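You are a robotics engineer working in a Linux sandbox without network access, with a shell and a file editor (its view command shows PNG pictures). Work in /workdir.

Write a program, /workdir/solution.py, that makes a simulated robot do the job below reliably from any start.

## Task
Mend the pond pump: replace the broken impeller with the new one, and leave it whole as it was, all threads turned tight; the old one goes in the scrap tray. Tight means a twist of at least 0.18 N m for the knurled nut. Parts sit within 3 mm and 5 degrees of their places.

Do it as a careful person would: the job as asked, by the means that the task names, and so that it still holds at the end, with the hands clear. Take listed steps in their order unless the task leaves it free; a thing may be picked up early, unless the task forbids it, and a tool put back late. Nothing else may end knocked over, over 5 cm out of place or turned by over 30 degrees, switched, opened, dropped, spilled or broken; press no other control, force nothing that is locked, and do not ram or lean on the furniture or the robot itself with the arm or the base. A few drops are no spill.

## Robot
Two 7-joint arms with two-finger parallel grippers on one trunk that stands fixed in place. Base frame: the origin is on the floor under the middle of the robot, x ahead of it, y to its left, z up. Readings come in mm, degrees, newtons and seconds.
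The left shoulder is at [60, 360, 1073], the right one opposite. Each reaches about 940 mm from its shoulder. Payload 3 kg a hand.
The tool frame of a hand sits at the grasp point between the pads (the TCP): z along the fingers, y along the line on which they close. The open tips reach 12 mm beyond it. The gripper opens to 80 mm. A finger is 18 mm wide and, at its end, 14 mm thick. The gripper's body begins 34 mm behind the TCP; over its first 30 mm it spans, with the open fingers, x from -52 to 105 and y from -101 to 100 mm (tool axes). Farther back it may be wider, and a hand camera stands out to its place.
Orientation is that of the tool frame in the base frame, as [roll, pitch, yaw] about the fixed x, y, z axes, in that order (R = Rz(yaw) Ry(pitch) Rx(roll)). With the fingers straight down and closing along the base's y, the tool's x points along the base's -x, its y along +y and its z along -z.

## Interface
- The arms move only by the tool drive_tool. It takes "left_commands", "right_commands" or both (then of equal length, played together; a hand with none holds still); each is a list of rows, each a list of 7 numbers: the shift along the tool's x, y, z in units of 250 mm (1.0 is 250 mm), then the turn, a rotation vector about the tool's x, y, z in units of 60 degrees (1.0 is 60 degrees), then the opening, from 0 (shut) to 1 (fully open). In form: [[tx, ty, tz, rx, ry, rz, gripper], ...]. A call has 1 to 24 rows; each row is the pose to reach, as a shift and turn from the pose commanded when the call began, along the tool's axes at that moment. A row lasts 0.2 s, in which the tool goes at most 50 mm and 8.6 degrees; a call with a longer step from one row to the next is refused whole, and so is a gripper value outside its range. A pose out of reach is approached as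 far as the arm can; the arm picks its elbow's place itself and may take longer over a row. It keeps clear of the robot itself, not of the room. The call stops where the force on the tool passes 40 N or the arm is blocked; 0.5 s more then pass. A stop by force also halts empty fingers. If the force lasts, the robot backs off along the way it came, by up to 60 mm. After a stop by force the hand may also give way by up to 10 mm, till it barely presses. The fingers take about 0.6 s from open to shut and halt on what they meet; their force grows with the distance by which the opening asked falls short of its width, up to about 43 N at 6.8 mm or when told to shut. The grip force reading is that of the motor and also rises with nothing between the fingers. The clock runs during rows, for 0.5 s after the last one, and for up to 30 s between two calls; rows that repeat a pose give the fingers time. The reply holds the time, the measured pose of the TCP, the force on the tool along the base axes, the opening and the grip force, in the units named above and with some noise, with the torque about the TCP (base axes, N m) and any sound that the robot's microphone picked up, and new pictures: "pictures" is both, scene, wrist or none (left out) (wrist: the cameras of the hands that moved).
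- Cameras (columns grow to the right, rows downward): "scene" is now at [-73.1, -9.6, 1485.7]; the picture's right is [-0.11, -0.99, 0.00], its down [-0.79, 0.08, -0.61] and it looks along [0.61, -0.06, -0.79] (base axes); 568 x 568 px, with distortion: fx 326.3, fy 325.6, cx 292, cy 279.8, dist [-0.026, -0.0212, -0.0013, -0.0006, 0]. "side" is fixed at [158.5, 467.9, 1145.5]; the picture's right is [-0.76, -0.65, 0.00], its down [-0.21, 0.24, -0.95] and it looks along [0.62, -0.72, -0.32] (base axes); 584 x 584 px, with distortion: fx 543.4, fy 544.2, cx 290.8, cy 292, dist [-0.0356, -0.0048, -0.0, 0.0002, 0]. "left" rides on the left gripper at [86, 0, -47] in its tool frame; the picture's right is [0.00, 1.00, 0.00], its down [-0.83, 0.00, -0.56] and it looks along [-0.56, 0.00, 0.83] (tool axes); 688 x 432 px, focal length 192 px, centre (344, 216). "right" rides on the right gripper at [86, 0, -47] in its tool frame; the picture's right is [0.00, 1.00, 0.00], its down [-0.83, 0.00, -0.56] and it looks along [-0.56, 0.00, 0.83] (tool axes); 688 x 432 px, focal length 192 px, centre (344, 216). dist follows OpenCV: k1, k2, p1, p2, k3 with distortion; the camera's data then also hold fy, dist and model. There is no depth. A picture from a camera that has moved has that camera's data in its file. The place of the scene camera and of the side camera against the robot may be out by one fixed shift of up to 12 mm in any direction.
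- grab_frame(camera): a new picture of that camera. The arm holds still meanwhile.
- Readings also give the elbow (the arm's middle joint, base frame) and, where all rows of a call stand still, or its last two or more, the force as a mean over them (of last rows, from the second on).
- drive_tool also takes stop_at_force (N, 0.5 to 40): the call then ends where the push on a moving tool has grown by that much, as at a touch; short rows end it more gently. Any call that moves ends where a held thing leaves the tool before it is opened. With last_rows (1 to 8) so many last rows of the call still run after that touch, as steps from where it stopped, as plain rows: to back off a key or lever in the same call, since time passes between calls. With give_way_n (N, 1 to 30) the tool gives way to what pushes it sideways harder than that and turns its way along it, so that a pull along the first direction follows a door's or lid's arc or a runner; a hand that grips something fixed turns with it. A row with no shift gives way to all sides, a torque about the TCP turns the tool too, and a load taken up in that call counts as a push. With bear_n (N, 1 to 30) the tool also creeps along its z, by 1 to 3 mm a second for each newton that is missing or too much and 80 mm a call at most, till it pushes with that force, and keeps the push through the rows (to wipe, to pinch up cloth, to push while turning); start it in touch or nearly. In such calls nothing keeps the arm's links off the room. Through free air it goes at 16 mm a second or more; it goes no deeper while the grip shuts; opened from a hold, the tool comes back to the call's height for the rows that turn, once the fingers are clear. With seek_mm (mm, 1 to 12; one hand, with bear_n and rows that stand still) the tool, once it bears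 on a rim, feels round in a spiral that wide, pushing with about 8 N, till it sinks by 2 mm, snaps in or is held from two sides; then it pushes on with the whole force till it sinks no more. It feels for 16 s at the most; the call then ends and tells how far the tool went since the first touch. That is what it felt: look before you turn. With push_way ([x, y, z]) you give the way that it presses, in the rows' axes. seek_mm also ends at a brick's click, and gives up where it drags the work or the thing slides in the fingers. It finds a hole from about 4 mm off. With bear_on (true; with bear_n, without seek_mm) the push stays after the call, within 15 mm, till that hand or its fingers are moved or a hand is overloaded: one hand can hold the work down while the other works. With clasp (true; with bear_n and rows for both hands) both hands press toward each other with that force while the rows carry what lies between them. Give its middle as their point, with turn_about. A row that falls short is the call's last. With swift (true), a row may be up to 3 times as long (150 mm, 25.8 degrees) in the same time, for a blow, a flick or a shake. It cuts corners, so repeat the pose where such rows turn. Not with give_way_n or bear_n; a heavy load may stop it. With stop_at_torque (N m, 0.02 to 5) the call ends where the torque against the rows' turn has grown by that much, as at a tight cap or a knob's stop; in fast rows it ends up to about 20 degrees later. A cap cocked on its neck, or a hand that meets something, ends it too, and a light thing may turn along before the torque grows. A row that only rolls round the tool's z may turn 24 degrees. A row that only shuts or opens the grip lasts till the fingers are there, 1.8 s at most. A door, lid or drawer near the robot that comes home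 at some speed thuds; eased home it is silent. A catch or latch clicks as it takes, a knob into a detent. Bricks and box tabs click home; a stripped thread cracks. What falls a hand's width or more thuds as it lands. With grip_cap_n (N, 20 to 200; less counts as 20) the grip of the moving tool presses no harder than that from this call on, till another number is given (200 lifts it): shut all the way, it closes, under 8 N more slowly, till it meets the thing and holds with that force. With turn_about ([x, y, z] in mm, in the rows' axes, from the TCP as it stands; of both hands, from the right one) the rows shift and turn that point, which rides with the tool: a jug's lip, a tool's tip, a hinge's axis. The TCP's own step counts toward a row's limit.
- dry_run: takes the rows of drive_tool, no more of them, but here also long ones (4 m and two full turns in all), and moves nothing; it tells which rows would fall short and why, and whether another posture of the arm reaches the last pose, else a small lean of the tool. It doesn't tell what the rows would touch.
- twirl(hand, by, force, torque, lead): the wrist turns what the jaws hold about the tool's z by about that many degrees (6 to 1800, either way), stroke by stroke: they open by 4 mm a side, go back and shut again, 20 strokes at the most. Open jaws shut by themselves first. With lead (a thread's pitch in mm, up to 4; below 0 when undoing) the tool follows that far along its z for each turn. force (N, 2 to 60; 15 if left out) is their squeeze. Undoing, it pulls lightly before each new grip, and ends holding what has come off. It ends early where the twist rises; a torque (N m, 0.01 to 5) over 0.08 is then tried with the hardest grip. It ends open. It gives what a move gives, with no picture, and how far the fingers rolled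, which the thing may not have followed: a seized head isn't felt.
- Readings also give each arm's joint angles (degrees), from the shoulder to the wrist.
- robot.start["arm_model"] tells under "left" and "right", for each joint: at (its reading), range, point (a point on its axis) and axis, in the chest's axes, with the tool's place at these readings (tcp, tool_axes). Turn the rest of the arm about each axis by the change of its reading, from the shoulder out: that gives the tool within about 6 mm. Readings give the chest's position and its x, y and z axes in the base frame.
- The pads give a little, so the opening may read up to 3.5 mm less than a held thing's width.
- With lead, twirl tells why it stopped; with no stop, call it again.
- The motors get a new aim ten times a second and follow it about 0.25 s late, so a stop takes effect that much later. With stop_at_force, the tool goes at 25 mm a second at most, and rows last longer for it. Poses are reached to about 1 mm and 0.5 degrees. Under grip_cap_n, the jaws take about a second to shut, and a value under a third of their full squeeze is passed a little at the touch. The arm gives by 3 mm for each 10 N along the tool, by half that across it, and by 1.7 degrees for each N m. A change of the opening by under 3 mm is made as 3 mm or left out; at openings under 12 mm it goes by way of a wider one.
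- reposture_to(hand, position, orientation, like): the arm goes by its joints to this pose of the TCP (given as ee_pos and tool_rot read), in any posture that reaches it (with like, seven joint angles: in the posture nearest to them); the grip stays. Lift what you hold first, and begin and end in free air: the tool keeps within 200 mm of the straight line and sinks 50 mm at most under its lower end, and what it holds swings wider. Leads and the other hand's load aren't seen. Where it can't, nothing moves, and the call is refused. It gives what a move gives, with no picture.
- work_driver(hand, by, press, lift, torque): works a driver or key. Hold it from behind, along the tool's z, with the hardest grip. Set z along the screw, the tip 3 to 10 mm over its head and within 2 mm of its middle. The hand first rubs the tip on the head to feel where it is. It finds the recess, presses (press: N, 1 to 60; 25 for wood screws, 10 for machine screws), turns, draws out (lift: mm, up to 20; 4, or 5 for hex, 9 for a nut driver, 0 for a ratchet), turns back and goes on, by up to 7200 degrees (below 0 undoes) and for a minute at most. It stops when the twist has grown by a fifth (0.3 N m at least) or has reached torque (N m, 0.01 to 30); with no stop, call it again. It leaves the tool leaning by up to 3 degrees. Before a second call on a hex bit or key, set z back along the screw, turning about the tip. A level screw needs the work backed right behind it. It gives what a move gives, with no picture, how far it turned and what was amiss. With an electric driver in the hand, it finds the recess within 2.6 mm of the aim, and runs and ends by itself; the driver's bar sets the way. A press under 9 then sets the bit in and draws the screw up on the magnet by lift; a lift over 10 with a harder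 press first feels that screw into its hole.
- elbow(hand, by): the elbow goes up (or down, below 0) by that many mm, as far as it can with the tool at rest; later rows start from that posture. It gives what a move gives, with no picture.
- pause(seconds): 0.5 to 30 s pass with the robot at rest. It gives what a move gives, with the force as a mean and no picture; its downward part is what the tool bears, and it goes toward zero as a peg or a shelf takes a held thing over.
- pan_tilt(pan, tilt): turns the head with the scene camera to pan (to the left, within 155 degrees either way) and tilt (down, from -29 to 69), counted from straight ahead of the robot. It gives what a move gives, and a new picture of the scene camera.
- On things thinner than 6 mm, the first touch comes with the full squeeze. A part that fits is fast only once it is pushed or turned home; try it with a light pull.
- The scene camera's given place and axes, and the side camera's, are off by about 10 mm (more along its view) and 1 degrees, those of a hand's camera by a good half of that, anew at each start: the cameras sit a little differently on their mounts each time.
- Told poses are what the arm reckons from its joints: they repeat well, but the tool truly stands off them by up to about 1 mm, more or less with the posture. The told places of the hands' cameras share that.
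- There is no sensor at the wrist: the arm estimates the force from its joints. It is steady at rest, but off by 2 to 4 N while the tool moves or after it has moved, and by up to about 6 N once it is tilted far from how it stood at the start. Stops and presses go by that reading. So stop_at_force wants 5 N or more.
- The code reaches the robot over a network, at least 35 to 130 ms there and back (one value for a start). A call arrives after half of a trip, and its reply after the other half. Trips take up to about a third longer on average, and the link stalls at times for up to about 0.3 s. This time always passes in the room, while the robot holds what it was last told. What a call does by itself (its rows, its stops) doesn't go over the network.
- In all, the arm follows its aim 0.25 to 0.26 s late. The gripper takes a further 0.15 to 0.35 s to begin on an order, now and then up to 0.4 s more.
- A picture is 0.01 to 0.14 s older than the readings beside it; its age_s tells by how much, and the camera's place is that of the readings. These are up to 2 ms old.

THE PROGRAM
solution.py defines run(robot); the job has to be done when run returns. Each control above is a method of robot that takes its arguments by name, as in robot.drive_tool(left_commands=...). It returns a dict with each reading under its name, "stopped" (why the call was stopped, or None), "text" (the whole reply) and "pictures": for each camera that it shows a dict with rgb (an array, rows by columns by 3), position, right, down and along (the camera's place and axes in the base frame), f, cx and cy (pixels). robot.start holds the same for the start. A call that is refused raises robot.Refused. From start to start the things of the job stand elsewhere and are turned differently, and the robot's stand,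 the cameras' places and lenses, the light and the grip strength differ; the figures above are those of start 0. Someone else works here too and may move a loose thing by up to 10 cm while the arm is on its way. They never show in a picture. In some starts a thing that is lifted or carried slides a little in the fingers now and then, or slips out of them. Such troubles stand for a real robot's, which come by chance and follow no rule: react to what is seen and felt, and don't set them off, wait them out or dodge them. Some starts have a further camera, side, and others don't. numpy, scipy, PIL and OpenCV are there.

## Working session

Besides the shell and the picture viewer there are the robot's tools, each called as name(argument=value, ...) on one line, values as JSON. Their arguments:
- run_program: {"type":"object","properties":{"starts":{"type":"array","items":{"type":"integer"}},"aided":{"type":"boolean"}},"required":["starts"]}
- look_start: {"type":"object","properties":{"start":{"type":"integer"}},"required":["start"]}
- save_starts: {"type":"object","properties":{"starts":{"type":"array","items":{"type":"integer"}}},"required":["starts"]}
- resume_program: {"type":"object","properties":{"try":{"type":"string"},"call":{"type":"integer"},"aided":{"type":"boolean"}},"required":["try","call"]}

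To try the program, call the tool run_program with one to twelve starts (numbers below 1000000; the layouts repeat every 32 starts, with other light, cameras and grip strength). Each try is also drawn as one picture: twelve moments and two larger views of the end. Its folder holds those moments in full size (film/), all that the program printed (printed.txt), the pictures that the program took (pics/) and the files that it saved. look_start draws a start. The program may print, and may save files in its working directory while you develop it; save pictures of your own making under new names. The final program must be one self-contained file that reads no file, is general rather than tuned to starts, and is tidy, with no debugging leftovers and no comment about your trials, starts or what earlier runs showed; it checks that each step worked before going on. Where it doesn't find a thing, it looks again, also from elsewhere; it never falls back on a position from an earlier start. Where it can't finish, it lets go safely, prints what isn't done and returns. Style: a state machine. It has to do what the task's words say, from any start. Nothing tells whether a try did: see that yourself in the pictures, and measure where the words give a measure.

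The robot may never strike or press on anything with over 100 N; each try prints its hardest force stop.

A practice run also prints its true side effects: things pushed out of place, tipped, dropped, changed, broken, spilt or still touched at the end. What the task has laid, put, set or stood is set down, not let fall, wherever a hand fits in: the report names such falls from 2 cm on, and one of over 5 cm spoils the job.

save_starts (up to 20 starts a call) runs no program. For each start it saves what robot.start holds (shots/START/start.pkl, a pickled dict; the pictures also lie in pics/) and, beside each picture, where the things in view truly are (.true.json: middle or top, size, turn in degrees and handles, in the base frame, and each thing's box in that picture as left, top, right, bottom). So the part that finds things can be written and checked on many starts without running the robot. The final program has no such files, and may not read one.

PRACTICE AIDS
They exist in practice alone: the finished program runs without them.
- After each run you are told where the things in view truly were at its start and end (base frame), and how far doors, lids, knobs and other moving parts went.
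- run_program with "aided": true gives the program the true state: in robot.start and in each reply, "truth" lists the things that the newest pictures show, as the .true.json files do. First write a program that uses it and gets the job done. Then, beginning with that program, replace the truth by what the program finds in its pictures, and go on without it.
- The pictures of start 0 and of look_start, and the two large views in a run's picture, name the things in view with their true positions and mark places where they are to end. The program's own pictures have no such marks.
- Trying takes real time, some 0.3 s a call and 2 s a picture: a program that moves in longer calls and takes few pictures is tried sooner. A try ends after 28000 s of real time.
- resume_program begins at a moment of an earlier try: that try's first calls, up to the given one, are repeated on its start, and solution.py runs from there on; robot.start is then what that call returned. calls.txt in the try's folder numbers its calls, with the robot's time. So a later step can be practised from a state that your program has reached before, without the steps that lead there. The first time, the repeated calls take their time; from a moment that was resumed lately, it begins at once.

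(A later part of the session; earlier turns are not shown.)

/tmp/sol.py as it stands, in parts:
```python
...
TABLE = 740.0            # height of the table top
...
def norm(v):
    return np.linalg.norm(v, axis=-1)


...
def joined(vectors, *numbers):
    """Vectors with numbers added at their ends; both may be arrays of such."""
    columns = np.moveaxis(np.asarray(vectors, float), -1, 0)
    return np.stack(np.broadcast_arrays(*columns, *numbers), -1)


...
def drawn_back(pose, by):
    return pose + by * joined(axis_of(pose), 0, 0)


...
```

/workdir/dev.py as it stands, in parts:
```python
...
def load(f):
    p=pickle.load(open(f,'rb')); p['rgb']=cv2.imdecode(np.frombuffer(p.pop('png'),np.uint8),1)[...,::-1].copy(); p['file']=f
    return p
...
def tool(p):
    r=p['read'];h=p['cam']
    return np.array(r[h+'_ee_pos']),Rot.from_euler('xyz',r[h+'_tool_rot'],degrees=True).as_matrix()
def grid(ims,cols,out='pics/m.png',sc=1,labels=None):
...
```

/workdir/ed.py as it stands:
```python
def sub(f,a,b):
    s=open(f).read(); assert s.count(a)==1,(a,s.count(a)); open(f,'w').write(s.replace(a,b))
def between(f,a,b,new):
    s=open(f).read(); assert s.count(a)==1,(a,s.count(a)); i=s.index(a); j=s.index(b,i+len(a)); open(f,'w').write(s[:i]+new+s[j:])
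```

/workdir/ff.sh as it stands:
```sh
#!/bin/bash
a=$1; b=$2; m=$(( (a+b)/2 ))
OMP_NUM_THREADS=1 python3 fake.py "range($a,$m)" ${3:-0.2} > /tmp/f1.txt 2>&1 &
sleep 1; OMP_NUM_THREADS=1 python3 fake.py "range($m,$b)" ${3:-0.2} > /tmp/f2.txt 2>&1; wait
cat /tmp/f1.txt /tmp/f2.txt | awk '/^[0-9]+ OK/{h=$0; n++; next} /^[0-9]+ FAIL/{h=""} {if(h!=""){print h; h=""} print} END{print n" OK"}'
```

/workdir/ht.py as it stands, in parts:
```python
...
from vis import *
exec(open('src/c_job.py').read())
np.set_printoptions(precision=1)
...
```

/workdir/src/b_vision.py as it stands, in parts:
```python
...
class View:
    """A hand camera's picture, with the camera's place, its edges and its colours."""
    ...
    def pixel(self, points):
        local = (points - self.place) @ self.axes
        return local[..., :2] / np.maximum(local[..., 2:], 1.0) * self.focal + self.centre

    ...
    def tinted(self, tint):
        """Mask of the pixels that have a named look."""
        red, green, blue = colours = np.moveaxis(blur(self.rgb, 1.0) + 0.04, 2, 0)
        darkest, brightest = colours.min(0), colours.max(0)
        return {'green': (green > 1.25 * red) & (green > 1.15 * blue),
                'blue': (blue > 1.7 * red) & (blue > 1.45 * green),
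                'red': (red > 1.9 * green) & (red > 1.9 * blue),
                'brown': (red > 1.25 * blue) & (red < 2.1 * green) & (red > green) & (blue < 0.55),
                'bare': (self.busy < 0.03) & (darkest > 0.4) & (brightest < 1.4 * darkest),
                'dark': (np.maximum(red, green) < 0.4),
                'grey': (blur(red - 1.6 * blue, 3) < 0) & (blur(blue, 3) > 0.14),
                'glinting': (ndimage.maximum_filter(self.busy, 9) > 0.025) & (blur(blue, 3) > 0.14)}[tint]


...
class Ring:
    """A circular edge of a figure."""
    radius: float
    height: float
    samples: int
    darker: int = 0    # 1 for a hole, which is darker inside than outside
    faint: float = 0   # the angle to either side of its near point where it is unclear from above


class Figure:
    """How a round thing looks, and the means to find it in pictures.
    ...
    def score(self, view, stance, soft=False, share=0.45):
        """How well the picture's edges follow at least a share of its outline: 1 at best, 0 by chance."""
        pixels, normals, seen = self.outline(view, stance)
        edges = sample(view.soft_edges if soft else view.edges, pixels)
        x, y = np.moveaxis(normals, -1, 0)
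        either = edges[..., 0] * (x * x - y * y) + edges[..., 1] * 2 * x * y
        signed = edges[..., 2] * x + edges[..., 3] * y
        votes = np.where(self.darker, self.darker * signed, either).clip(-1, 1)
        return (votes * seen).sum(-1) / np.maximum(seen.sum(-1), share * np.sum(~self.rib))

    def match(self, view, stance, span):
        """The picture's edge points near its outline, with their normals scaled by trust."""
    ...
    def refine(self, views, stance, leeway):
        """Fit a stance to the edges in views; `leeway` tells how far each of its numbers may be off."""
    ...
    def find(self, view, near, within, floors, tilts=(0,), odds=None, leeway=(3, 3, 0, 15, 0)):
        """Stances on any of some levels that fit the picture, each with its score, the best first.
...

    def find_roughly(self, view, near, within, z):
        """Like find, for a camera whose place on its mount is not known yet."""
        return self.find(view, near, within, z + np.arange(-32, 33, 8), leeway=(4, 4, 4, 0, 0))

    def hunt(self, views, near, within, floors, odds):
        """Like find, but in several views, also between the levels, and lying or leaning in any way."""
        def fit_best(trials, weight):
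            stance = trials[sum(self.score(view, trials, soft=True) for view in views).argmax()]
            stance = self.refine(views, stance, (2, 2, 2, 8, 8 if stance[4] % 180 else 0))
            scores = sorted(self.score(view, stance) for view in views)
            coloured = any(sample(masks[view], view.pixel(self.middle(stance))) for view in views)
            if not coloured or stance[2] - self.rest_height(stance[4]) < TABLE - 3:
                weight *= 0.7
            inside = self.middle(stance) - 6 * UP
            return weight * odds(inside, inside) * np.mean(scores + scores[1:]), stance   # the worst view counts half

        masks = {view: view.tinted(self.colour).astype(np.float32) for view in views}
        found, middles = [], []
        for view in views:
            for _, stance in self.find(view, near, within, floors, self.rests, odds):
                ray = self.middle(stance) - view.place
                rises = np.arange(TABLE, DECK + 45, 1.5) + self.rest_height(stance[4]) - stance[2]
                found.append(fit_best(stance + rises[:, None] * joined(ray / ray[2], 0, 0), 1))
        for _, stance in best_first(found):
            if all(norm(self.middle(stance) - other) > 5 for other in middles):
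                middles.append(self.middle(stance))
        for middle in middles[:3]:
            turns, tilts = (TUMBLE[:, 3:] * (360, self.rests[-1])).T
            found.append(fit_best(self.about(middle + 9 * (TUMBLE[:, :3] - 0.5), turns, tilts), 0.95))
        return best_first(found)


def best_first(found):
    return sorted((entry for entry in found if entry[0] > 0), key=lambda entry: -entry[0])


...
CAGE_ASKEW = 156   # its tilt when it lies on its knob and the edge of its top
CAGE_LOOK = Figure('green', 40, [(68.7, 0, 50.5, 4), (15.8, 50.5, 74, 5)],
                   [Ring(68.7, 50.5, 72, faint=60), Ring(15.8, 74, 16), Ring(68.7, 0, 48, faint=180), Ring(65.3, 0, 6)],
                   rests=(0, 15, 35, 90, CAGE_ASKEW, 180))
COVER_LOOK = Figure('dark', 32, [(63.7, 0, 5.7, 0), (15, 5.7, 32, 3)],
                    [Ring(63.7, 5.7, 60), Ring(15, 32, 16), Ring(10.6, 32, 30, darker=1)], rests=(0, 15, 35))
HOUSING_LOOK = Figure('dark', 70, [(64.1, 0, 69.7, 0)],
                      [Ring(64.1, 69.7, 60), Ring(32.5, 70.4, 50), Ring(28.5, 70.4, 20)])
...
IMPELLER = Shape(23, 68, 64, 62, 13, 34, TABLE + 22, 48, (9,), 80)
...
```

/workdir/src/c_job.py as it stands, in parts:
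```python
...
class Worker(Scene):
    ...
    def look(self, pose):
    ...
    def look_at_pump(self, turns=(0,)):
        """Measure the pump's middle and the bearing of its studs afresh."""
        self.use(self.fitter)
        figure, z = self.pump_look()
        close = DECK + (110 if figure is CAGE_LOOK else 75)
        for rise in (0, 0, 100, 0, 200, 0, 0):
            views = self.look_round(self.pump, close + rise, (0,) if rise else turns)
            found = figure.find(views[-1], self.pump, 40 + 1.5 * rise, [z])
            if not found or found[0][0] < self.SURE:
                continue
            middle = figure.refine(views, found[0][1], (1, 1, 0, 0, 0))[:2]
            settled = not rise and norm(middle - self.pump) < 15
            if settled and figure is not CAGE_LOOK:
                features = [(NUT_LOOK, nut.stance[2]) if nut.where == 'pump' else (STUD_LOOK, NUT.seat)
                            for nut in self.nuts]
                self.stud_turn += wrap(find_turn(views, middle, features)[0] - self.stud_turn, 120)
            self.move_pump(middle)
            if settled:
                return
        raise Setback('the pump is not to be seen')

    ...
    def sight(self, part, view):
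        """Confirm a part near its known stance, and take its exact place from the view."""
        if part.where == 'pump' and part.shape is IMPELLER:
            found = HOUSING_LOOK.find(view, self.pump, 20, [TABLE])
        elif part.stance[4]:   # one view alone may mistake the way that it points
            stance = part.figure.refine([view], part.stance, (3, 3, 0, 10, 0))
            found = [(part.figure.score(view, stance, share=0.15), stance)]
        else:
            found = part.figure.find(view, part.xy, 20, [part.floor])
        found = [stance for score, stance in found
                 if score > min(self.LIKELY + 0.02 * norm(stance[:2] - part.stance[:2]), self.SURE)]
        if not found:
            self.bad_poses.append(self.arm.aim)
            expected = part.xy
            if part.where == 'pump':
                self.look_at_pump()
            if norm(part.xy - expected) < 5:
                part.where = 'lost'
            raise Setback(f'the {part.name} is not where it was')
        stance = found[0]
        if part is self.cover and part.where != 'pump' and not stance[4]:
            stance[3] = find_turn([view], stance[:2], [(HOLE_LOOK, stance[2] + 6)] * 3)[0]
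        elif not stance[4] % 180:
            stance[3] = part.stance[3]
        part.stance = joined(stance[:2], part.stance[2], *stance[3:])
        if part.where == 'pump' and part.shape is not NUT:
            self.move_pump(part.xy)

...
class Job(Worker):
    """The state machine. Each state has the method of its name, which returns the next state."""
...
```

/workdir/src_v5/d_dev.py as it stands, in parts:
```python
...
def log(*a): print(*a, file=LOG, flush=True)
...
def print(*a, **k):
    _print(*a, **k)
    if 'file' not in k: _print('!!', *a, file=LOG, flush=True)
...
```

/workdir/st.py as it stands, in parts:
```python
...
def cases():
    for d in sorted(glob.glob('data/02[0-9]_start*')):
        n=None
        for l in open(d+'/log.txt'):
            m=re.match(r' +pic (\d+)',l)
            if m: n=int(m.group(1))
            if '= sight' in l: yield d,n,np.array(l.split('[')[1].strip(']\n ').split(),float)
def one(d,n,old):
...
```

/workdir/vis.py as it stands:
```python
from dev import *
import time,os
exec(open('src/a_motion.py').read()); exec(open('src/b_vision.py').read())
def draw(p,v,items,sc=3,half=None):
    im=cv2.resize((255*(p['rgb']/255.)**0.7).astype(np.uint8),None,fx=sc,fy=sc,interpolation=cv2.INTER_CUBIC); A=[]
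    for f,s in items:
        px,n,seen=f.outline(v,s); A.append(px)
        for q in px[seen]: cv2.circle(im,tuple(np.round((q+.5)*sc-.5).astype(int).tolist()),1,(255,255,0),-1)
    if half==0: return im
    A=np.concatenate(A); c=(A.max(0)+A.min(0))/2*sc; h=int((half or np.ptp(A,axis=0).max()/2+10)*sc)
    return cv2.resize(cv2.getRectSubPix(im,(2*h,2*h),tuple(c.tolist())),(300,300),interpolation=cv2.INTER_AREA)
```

```bash
cd /workdir && python3 - <<'E'
from ed import *
b='src/b_vision.py'
sub(b,"CAGE_LOOK = Figure('green', 40,","CAGE_LOOK = Figure('green', 45,")
sub(b,"""turns, tilts), 0.95))
""","""turns, tilts), 0.95))
        for _, stance in best_first(found)[:1] if 180 in self.rests else ():   # end for end, it looks much the same
            other_end = drawn_back(stance, sum(max(self.drums)[1:3]))[:3]
            found.append(fit_best(joined([other_end], stance[3] + 180, 180 - stance[4]), 0.95))
""")
E
OMP_NUM_THREADS=1 timeout 570 python3 ht.py "t=='green' and ('2012' in d and len(g)==3 or '021_start74' in d or '024_start131' in d or '2012' in d and g[0] in (84,90,96))" | cut -c1-120
```

```text
021_start74 16x2 green 107s 0.83 [683.3 40.3 840.8] t0 | err 0.8 t0 next 0.36
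021_start74 18x3 green 94s 0.80 [683.2 40.1 840.8] t0 | err 0.8 t0 next 0.30
024_start131 21x2 green 44s 0.74 [ 786.5 -265.6 782.6] t177 | err 0.9 t180 next 0.46
024_start131 23x3 green 37s 0.82 [ 785.8 -265.5 783.3] t179 | err 0.6 t180 next 0.43
032_start2012 18x3 green 47s 1.02 [698.4 410.7 777.6] t180 | err 0.8 t180 next 0.53
032_start2012 81x3 green 21s 0.97 [704. 499.9 809.2] t91 | err 24.4 t90 next 0.31 BAD [724.0, 486.0, 810.0]
032_start2012 84x2 green 51s 0.81 [724.8 486.1 810. ] t90 | err 0.8 t90 next 0.56
032_start2012 86x3 green 20s 0.96 [714.6 472.6 808.9] t90 | err 1.2 t90 next 0.32
032_start2012 90x2 green 48s 0.98 [715.1 472.2 808.8] t90 | err 1.4 t90 next 0.36
032_start2012 92x3 green 48s 0.68 [714.5 472.7 809.1] t90 | err 1.4 t90 next 0.35
032_start2012 96x2 green 49s 0.98 [715. 472.2 809. ] t90 | err 1.4 t90 next 0.42
032_start2012 98x3 green 21s 0.94 [715. 472.5 808.3] t90 | err 1.2 t90 next 0.59
032_start2012 104x3 green 26s 1.02 [715.2 472.4 808.4] t89 | err 1.3 t90 next 0.27
032_start2012 113x3 green 27s 1.02 [728.2 493.6 808.5] t90 | err 1.4 t90 next 0.38
032_start2012 117x3 green 27s 0.97 [674.8 544.1 777.4] t0 | err 0.9 t0 next 0.00
```

```bash
cd /workdir && cat > /tmp/v2.py <<'E'
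import sys; sys.path.insert(0,'/workdir')
from vis import *
d='data/032_start2012'; S=np.array([683,493.6,808.7,-33.6,89.8]); H=np.arange(1.25,50,1.5)
print(H)
for g in ((81,82,83),(89,),(95,),(98,99,100),(104,105,106)):
    V=[View(p,p['mount']) for p in (load(f'{d}/v{n:03d}.pkl') for n in g)]; s=S+(10,14,0,0,0) if g[0]<84 else S
    s=CAGE_LOOK.refine(V,s,(2,2,2,5,3)); f=joined(drawn_back(s,50.5)[:3],s[3]+180,180-s[4]); f=CAGE_LOOK.refine(V,f,(2,2,2,5,3))
    print(g,s,[round(float(CAGE_LOOK.score(v,s)),2) for v in V],[round(float(CAGE_LOOK.score(v,f)),2) for v in V])
    print(np.array([np.mean([Figure('green',0,[(68.7,0,50.5,0)],[Ring(68.7,h,120)]).score(v,s,share=.01) for v in V]) for h in H]).round(1))
E
python3 /tmp/v2.py
```

```text
[ 1.25  2.75  4.25  5.75  7.25  8.75 10.25 11.75 13.25 14.75 16.25 17.75 19.25 20.75 22.25 23.75 25.25 26.75 28.25 29.75 31.25 32.75 34.25 35.75 37.25 38.75 40.25 41.75 43.25 44.75 46.25 47.75 49.25]
(81, 82, 83) [692.92 507.27 809.27 -33.84  89.41] [0.79, 0.84, 0.88] [0.86, 0.73, 0.88]
[ 0.9  0.4  0.3  0.4  0.2  0.2  0.3  0.4  0.3  0.1 -0.1 -0.1 -0.2 -0.2 -0.1 -0.1 -0.2 -0.   0.4  0.4  0.4 -0.  -0.2 -0.2 -0.2 -0.1 -0.1 -0.2 -0.2  0.3  0.3  0.4  0.6]
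(89,) [683.49 492.87 809.08 -33.6   90.92] [0.8] [0.76]
[ 0.5  0.2  0.2  0.2  0.1  0.2  0.4  0.5  0.2 -0.1 -0.2 -0.2 -0.2 -0.2 -0.2 -0.2 -0.2  0.4  0.2  0.3 -0.3 -0.2 -0.3 -0.3 -0.4 -0.4 -0.4 -0.4 -0.2  0.1 -0.1  0.4  0.8]
(95,) [683.45 492.9  808.93 -33.63  90.72] [0.8] [0.42]
[ 0.4  0.2  0.1  0.1  0.1  0.2  0.3  0.6  0.1 -0.1 -0.1 -0.1 -0.2 -0.2 -0.2 -0.2 -0.2  0.4  0.3  0.3 -0.2 -0.3 -0.3 -0.4 -0.4 -0.5 -0.4 -0.6 -0.4  0.  -0.1  0.4  0.8]
(98, 99, 100) [683.6  493.12 808.19 -33.16  89.7 ] [0.76, 0.85, 0.8] [0.73, 0.64, 0.74]
[ 0.7  0.4  0.3  0.2  0.2  0.1  0.5  0.2  0.3 -0.2 -0.2 -0.2 -0.2 -0.2 -0.2 -0.2 -0.2  0.1  0.4  0.3  0.1 -0.1 -0.1 -0.1 -0.2 -0.2 -0.2 -0.2 -0.1  0.3  0.2  0.3  0.8]
(104, 105, 106) [684.1  493.33 807.96 -33.61  89.43] [0.9, 0.89, 0.86] [0.72, 0.76, 0.7]
[ 0.4  0.5  0.3  0.2  0.1  0.2  0.3  0.2 -0.  -0.2 -0.2 -0.3 -0.2 -0.2 -0.2 -0.3 -0.3  0.1  0.2  0.3 -0.2 -0.3 -0.4 -0.3 -0.4 -0.3 -0.4 -0.3 -0.1  0.2  0.2  0.2  0.7]
```

```bash
cd /workdir && python3 - <<'E'
from ed import *
b='src/b_vision.py'
between(b,"CAGE_LOOK = Figure(","COVER_LOOK =","""CAGE_LOOK = Figure('green', 45, [(68.7, 0, 50.5, 4), (15.8, 50.5, 74, 4)],
                   [Ring(68.7, 50.5, 90, faint=60), Ring(15.8, 74, 16), Ring(65.3, 0, 6),
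                    Ring(68.7, 0, 48, faint=180), Ring(68.7, 12, 60, faint=180)],
                   rests=(0, 15, 35, 90, CAGE_ASKEW, 180))
""")
sub(b,"share * np.sum(~self.rib))","share * np.sum(self.rib + self.faint == 0))")
sub(b,"where it is unclear from above","where it is unclear while it stands upright")
E
awk 'length>120{print FILENAME": "FNR}' src/[a-c]_*.py; (OMP_NUM_THREADS=1 python3 ht.py "t=='green' and len(g)==3 and '026' not in d" > /tmp/h_g.txt 2>&1; echo done >> /tmp/h_g.txt) & sleep 575
```

```text
(no output)
```

```bash
cd /workdir && for i in $(seq 57); do grep -q done /tmp/h_g.txt && break; sleep 10; done; wc -l /tmp/h_g.txt
```

```text
31 /tmp/h_g.txt
```

```bash
cd /workdir && for i in $(seq 57); do grep -q done /tmp/h_g.txt && break; sleep 10; done; cut -c1-120 /tmp/h_g.txt | sed 's/_start/ /; s/green //; s/\[[^]]*\] t/t/'
```

```text
020 39 214x3 89s 0.94 t0 | err 0.8 t0 next 0.22
020 43 81x3 94s 0.94 t0 | err 0.6 t0 next 0.35
021 74 18x3 128s 0.84 t0 | err 0.8 t0 next 0.34
021 81 98x3 93s 0.85 t0 | err 0.3 t0 next 0.26
021 81 107x3 93s 0.88 t0 | err 0.5 t0 next 0.25
021 86 23x3 104s 0.71 t48 | err 1.4 t49 next 0.30
021 86 27x3 70s 0.94 t0 | err 0.7 t0 next 0.38
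021 91 18x3 118s 0.90 t42 | err 2.6 t44 next 0.50
021 91 22x3 76s 0.96 t0 | err 1.7 t0 next 0.00
022 119 63x3 73s 0.98 t0 | no truth
024 131 23x3 54s 0.87 t180 | err 0.8 t180 next 0.48
024 134 93x3 63s 0.99 t14 | err 0.6 t13 next 0.00
024 134 97x3 63s 0.96 t0 | err 1.0 t0 next 0.20
024 143 85x3 66s 1.06 t0 | err 1.2 t0 next 0.00
024 151 225x3 77s 0.90 t0 | err 0.5 t0 next 0.32
025 131 3x3 67s 0.82 t180 | err 0.8 t180 next 0.39
027 131 3x3 68s 0.79 t180 | err 0.6 t180 next 0.31
027 131 7x3 57s 1.02 t156 | err 0.8 t156 next 0.62
027 131 14x3 58s 1.01 t156 | err 0.2 t156 next 0.60
027 131 20x3 59s 1.02 t156 | err 0.5 t156 next 0.48
028 131 3x3 72s 0.79 t180 | err 0.7 t180 next 0.35
028 131 7x3 56s 1.01 t156 | err 0.5 t156 next 0.47
029 131 3x3 68s 0.83 t180 | err 0.7 t180 next 0.49
029 131 7x3 58s 0.97 t156 | err 0.3 t156 next 0.58
030 131 3x3 72s 0.80 t180 | err 0.8 t180 next 0.36
030 131 7x3 54s 0.86 t180 | err 1.0 t180 next 0.68
030 131 12x3 70s 0.91 t180 | err 0.7 t180 next 0.50
030 131 16x3 27s 0.79 t89 | err 0.7 t90 next 0.29
030 131 20x3 73s 0.96 t0 | err 0.7 t0 next 0.37
032 2012 18x3 76s 1.00 t180 | err 0.8 t180 next 0.59
032 2012 81x3 32s 0.37 t162 | err 30.9 t90 next 0.37 BAD [724.0, 486.0, 810.0]
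032 2012 86x3 30s 0.91 t90 | err 1.9 t90 next 0.39
032 2012 92x3 72s 0.88 t90 | err 1.8 t90 next 0.40
032 2012 98x3 31s 0.81 t89 | err 1.7 t90 next 0.37
032 2012 104x3 39s 0.89 t90 | err 1.4 t90 next 0.31
032 2012 113x3 40s 0.88 t90 | err 1.5 t90 next 0.30
032 2012 117x3 42s 1.00 t0 | err 0.9 t0 next 0.00
032 2013 18x3 79s 0.97 t180 | err 0.8 t180 next 0.46
032 2015 86x3 77s 0.95 t0 | err 0.9 t0 next 0.00
032 2017 98x3 97s 1.03 t0 | err 0.9 t0 next 0.27
032 2018 99x3 73s 0.97 t11 | err 0.6 t11 next 0.29
032 2018 103x3 74s 0.96 t0 | err 0.9 t0 next 0.34
032 2019 99x3 93s 1.00 t0 | err 0.5 t0 next 0.00
032 2019 108x3 86s 0.94 t0 | err 0.7 t0 next 0.00
032 2023 100x3 77s 0.96 t0 | err 1.0 t0 next 0.24
done
```

```bash
cd /workdir && sed -i "s|data/02\[0-9\]_start\*|data/03[12]_start*|" ct.py st.py && OMP_NUM_THREADS=1 timeout 575 python3 ct.py "[None]" | sed 's/data.//; s/None //' | awk '{n++} /BAD/{print} END{print n, $0}'
```

```text
43 032_start2023 10 [ 0.04 -0.11 -0.02 -0.04 -0.01 -0.01] 18s
```

```bash
cd /workdir && OMP_NUM_THREADS=1 python3 st.py | cut -c1-150; cat src/[a-d]_*.py > solution.py; ./ff.sh 0 32 0.2 | grep -A9 "FAIL\|^[0-9]* OK$" | grep "FAIL\|Trying\|OK$\|Error"
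```

```text
('broken impeller', 'pump', 0) 25 low [0.81 0.82 0.83 0.83] shift [0.05 0.05 0.05 0.05 0.06] ('data/031_start2002', 26)
('broken impeller', 'table', 0) 12 low [0.62 0.66 0.66 0.69] shift [0.05 0.05 0.05 0.05 0.07] ('data/031_start2009', 26)
('broken impeller', 'table', 1) 7 low [0.49 0.54 0.56 0.58] shift [0.05 0.05 0.05 0.05 0.06] ('data/032_start2023', 38)
('knurled nut', 'pump', 0) 139 low [0.53 0.53 0.55 0.56] shift [0.07 0.07 0.07 0.07 0.07] ('data/031_start2006', 27)
('knurled nut', 'table', 0) 85 low [0.48 0.52 0.55 0.55] shift [0.06 0.06 0.06 0.06 0.07] ('data/032_start2017', 82)
('knurled nut', 'table', 1) 6 low [0.63 0.63 0.7  0.77] shift [0.04 0.04 0.04 0.06 0.06] ('data/032_start2018', 72)
('new impeller', 'table', 0) 38 low [0.5  0.56 0.58 0.61] shift [0.06 0.06 0.06 0.06 0.07] ('data/031_start2006', 34)
('new impeller', 'table', 1) 13 low [0.52 0.61 0.64 0.65] shift [0.03 0.04 0.04 0.06 0.07] ('data/031_start2005', 40)
('pump cover', 'pump', 0) 43 low [0.67 0.68 0.7  0.71] shift [0.06 0.06 0.06 0.06 0.07] ('data/032_start2023', 92)
('pump cover', 'table', 0) 28 low [0.69 0.7  0.73 0.73] shift [0.05 0.05 0.05 0.05 0.05] ('data/032_start2016', 43)
('strainer cage', 'pump', 0) 24 low [0.78 0.81 0.81 0.82] shift [0.12 0.12 0.12 0.17 0.24] ('data/032_start2018', 15)
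('strainer cage', 'table', 0) 27 low [0.25 0.32 0.36 0.49] shift [0.15 0.17 0.73 1.3  2.86] ('data/032_start2023', 97)
('strainer cage', 'table', 1) 6 low [0.55 0.55 0.57 0.62] shift [0.09 0.1  0.22 1.48 2.91] ('data/032_start2012', 116)
('strainer cage', 'table', 2) 1 low [0.86] shift [1.23] ('data/032_start2012', 80)
6 FAIL 407 calls 92 pics 844s cpu 27
      Trying to turn the nuts tight: the knurled nut slipped out of the fingers.
      Trying to turn the nuts tight: the fingers missed the knurled nut.
26 FAIL 439 calls 99 pics 899s cpu 19
      Trying to take the cage off: the strainer cage slipped out of the fingers.
      Trying to turn the nuts tight: the knurled nut is not where it was.
      Trying to turn the nuts tight: the knurled nut slipped out of the fingers.
      Trying to turn the nuts tight: the knurled nut is out of reach.
30 OK
```

```bash
cd /workdir && cat > /tmp/v3.py <<'E'
import sys; sys.path.insert(0,'/workdir')
from st import *
for d in sorted(glob.glob('data/03[12]_start*')):
    for l in open(d+'/log.txt'):
        m=re.match(r' +pic (\d+)',l)
        if m: n=int(m.group(1))
        if '= find' in l: f=l
        if '= sight strainer cage table' in l:
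            r=one(d,n,np.array(l.split('[')[1].strip(']\n ').split(),float))
            if r[1]<0.7 and r[0][2]==0: print(r,' '.join(f.split())[:150])
E
python3 /tmp/v3.py
```

```text
(('strainer cage', 'table', 0), 0.3574830065850056, np.float64(0.728010988928108), 'data/031_start2006', 67) = find green 0.87[ 770.2 -524.7 740. 0. 0. ] 0.33[ 772. -514.6 740. 0. 0. ] 0.22[ 782.6 -515.9 740. 0. 0. ]
(('strainer cage', 'table', 0), 0.4922210211096048, np.float64(2.8622770616257744), 'data/032_start2019', 96) = find green 0.80[ 762.4 -524.9 740. 0. 0. ]
(('strainer cage', 'table', 0), 0.32363569801862285, np.float64(0.09013132599206301), 'data/032_start2019', 114) = find green 0.84[ 790.9 -430.6 740. 0. 0. ]
(('strainer cage', 'table', 0), 0.24680035972286996, np.float64(1.3038404810405428), 'data/032_start2023', 97) = find green 0.86[ 667.1 -467.3 740. 0. 0. ]
```

```bash
cd /workdir && cat > /tmp/v4.py <<'E'
import sys; sys.path.insert(0,'/workdir')
from vis import *
ims=[]
for d,n,xy in (('031_start2006',67,(770.2,-524.7)),('032_start2019',96,(762.4,-524.9)),('032_start2019',114,(790.9,-430.6)),('032_start2023',97,(667.1,-467.3))):
    p=load(f'data/{d}/v{n:03d}.pkl'); v=View(p,p['mount']); im=p['rgb'].copy(); m=v.tinted('green'); im[m]=(im[m]*.5+(0,120,120)).astype(np.uint8)
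    for a in (45,55): cv2.circle(im,tuple(v.pixel(np.array([*xy,740+a])).astype(int).tolist()),2,(255,0,0),-1)
    im[int(v.last_row)]=255; ims.append(im)
grid(ims,2)
E
python3 /tmp/v4.py
```

```text
(no output)
```

View /workdir/pics/m.png

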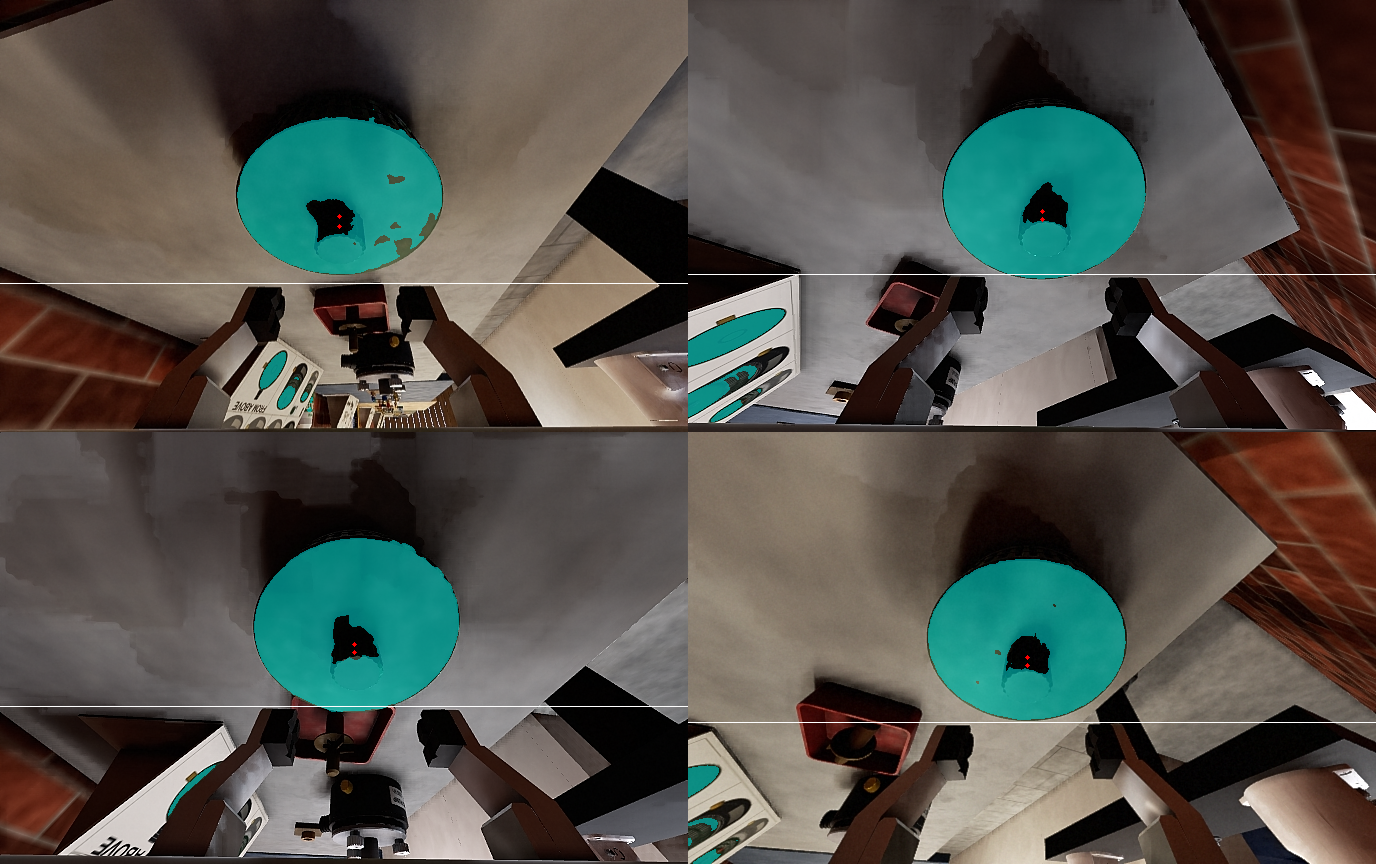

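```bash
cd /workdir && python3 - <<'E'
from ed import *
b='src/b_vision.py'; c='src/c_job.py'
sub(b,"{'green': (green > 1.25 * red) & (green > 1.15 * blue),","{'green': ndimage.grey_closing((green > 1.25 * red) & (green > 1.15 * blue), 51),")
between(c,"        if part.where == 'pump' and part.shape is IMPELLER:","        found = [stance for score","""        if part.where == 'pump' and part.shape is IMPELLER:
            found = HOUSING_LOOK.confirm(view, joined(self.pump, TABLE, 0, 0), 20)
        else:
            found = part.figure.confirm(view, part.stance, 20)
""")
sub(c,"figure.find(views[-1], self.pump, 40 + 1.5 * rise, [z])","figure.confirm(views[-1], joined(self.pump, z, 0, 0), 40 + 1.5 * rise)")
sub(b,"    def find_roughly(",'''    def confirm(self, view, stance, within):
        """Like find, at and near a known stance. One view cannot tell a leaning thing's stance anew."""
        leaning = stance[4] != 0
        there = self.refine([view], stance, (3, 3, 0, 10 * leaning, 0))
        nearby = [] if leaning else self.find(view, stance[:2], within, [stance[2]])
        return best_first([(self.score(view, there, share=0.15 if leaning else 0.45), there), *nearby])

    def find_roughly(''')
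E
awk 'length>120{print FILENAME": "FNR}' src/[a-c]_*.py; sed -i "s|data/03\[12\]_start\*|data/0[23][0-4]_start*|" st.py; time OMP_NUM_THREADS=1 python3 st.py | cut -c1-150
cat > /tmp/v5.py <<'E'
import sys; sys.path.insert(0,'/workdir')
from ht import *
import re
for d in sorted(glob.glob('data/0[23][0-4]_start*')):
    for l in open(d+'/log.txt'):
        m=re.match(r' +pic (\d+)',l)
        if m and 'reach_round.look.' in last: n=int(m.group(1))
        last=l
        if 'not where it was' in l:
            p=load(f'{d}/v{n:03d}.pkl'); j=Job(R); st=p['state']
            for q,v in zip(j.parts,st['parts']): vars(q).update(v)
            xy=tool(p)[0][:2]; part=min([q for q in j.parts if q.name in l.split(':')[1]],key=lambda q:norm(q.xy-xy))
            print(d[5:],n,part.name,round(part.stance[4]),[round(float(s),2) for s,_ in part.figure.confirm(View(p,p['mount']),part.stance,20)[:1]],end=' | ')
E
python3 /tmp/v5.py
```

```text
('broken impeller', 'pump', 0) 88 low [0.78 0.8  0.81 0.81] shift [0.11 0.12 0.12 0.15 0.15] ('data/020_start13', 24)
('broken impeller', 'table', 0) 61 low [0.53 0.59 0.6  0.62] shift [0.1  0.1  0.11 0.13 0.17] ('data/024_start141', 45)
('broken impeller', 'table', 1) 19 low [0.49 0.5  0.51 0.52] shift [0.16 0.2  0.22 0.56 1.99] ('data/032_start2023', 38)
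('knurled nut', 'pump', 0) 475 low [0.47 0.5  0.52 0.53] shift [0.89 0.89 1.09 1.12 1.35] ('data/021_start81', 88)
('knurled nut', 'table', 0) 314 low [0.44 0.47 0.48 0.48] shift [0.4  0.44 0.75 3.22 3.57] ('data/020_start39', 69)
('knurled nut', 'table', 1) 30 low [0.13 0.14 0.34 0.4 ] shift [18.09 25.27 26.51 27.11 28.81] ('data/022_start127', 112)
('knurled nut', 'table', 2) 11 low [0.42 0.45 0.52 0.62] shift [0.12 0.16 0.3  0.35 0.42] ('data/020_start39', 180)
('new impeller', 'table', 0) 132 low [0.49 0.5  0.51 0.52] shift [0.11 0.14 0.18 0.21 0.23] ('data/023_start1024', 39)
('new impeller', 'table', 1) 44 low [0.36 0.41 0.48 0.48] shift [1.36 1.49 1.51 2.42 5.28] ('data/024_start156', 58)
('pump cover', 'pump', 0) 152 low [0.55 0.63 0.64 0.64] shift [0.95 0.98 1.17 1.6  1.61] ('data/022_start116', 25)
('pump cover', 'table', 0) 99 low [0.61 0.67 0.69 0.7 ] shift [0.24 0.26 0.36 0.38 0.5 ] ('data/020_start33', 29)
('pump cover', 'table', 1) 3 low [0.79 0.83 0.91] shift [0.02 0.03 0.1 ] ('data/021_start72', 57)
('strainer cage', 'pump', 0) 84 low [0.71 0.72 0.75 0.75] shift [0.17 0.2  0.22 0.23 0.24] ('data/020_start33', 15)
('strainer cage', 'table', 0) 89 low [0.76 0.78 0.78 0.79] shift [0.15 0.15 0.18 0.21 0.26] ('data/021_start75', 106)
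('strainer cage', 'table', 1) 10 low [0.55 0.55 0.57 0.62] shift [0.15 0.22 0.22 1.48 2.91] ('data/032_start2012', 116)
('strainer cage', 'table', 2) 3 low [0.65 0.86 1.  ] shift [0.26 1.23 3.84] ('data/030_start131', 15)
020_start39 70 knurled nut 0 [0.43] | 020_start39 77 knurled nut 0 [0.44] | 020_start39 118 knurled nut 0 [0.51] | 020_start40 73 knurled nut 0 [0.11] | 020_start51 78 knurled nut 0 [0.07] | 021_start74 98 knurled nut 0 [0.11] | 021_start83 62 knurled nut 0 [0.08] | 021_start84 38 broken impeller 0 [0.08] | 022_start116 33 broken impeller 0 [0.08] | 023_start1025 31 broken impeller 0 [0.03] | 024_start134 58 knurled nut 0 [0.09] | 024_start156 69 new impeller 0 [0.04] | 024_start74 96 knurled nut 0 [0.44] | 024_start82 49 new impeller 129 [0.35] | 024_start82 56 new impeller 128 [0.34] | 024_start82 105 knurled nut 0 [0.1] | 031_start2004 38 new impeller 0 [0.1] | 031_start2005 31 broken impeller 0 [0.04] | 031_start2009 44 knurled nut 0 [0.07] | 032_start2012 89 strainer cage 90 [0.47] | 032_start2012 95 strainer cage 90 [0.83] | 032_start2012 110 strainer cage 93 [0.13] | 032_start2015 83 strainer cage 0 [0.12] | 032_start2017 76 knurled nut 0 [0.06] | 032_start2021 43 broken impeller 0 [0.03] | 
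real	3m4.468s
user	5m37.317s
sys	0m11.212s
```

```bash
cd /workdir && cat src/[a-d]_*.py > solution.py; ./ff.sh 0 32 0 | tail -5; cat src/[a-e]_*.py > solution.py
```

```text
      Trying to seat the cover: the pump cover is not down in its seat.
      Trying to seat the cover: the place for the pump cover is not level.
      Trying to seat the cover: there is no free place for the pump cover.
      Not done: seat the cover; turn the nuts tight; slide the pump back to its place; press the cage on
19 OK
```

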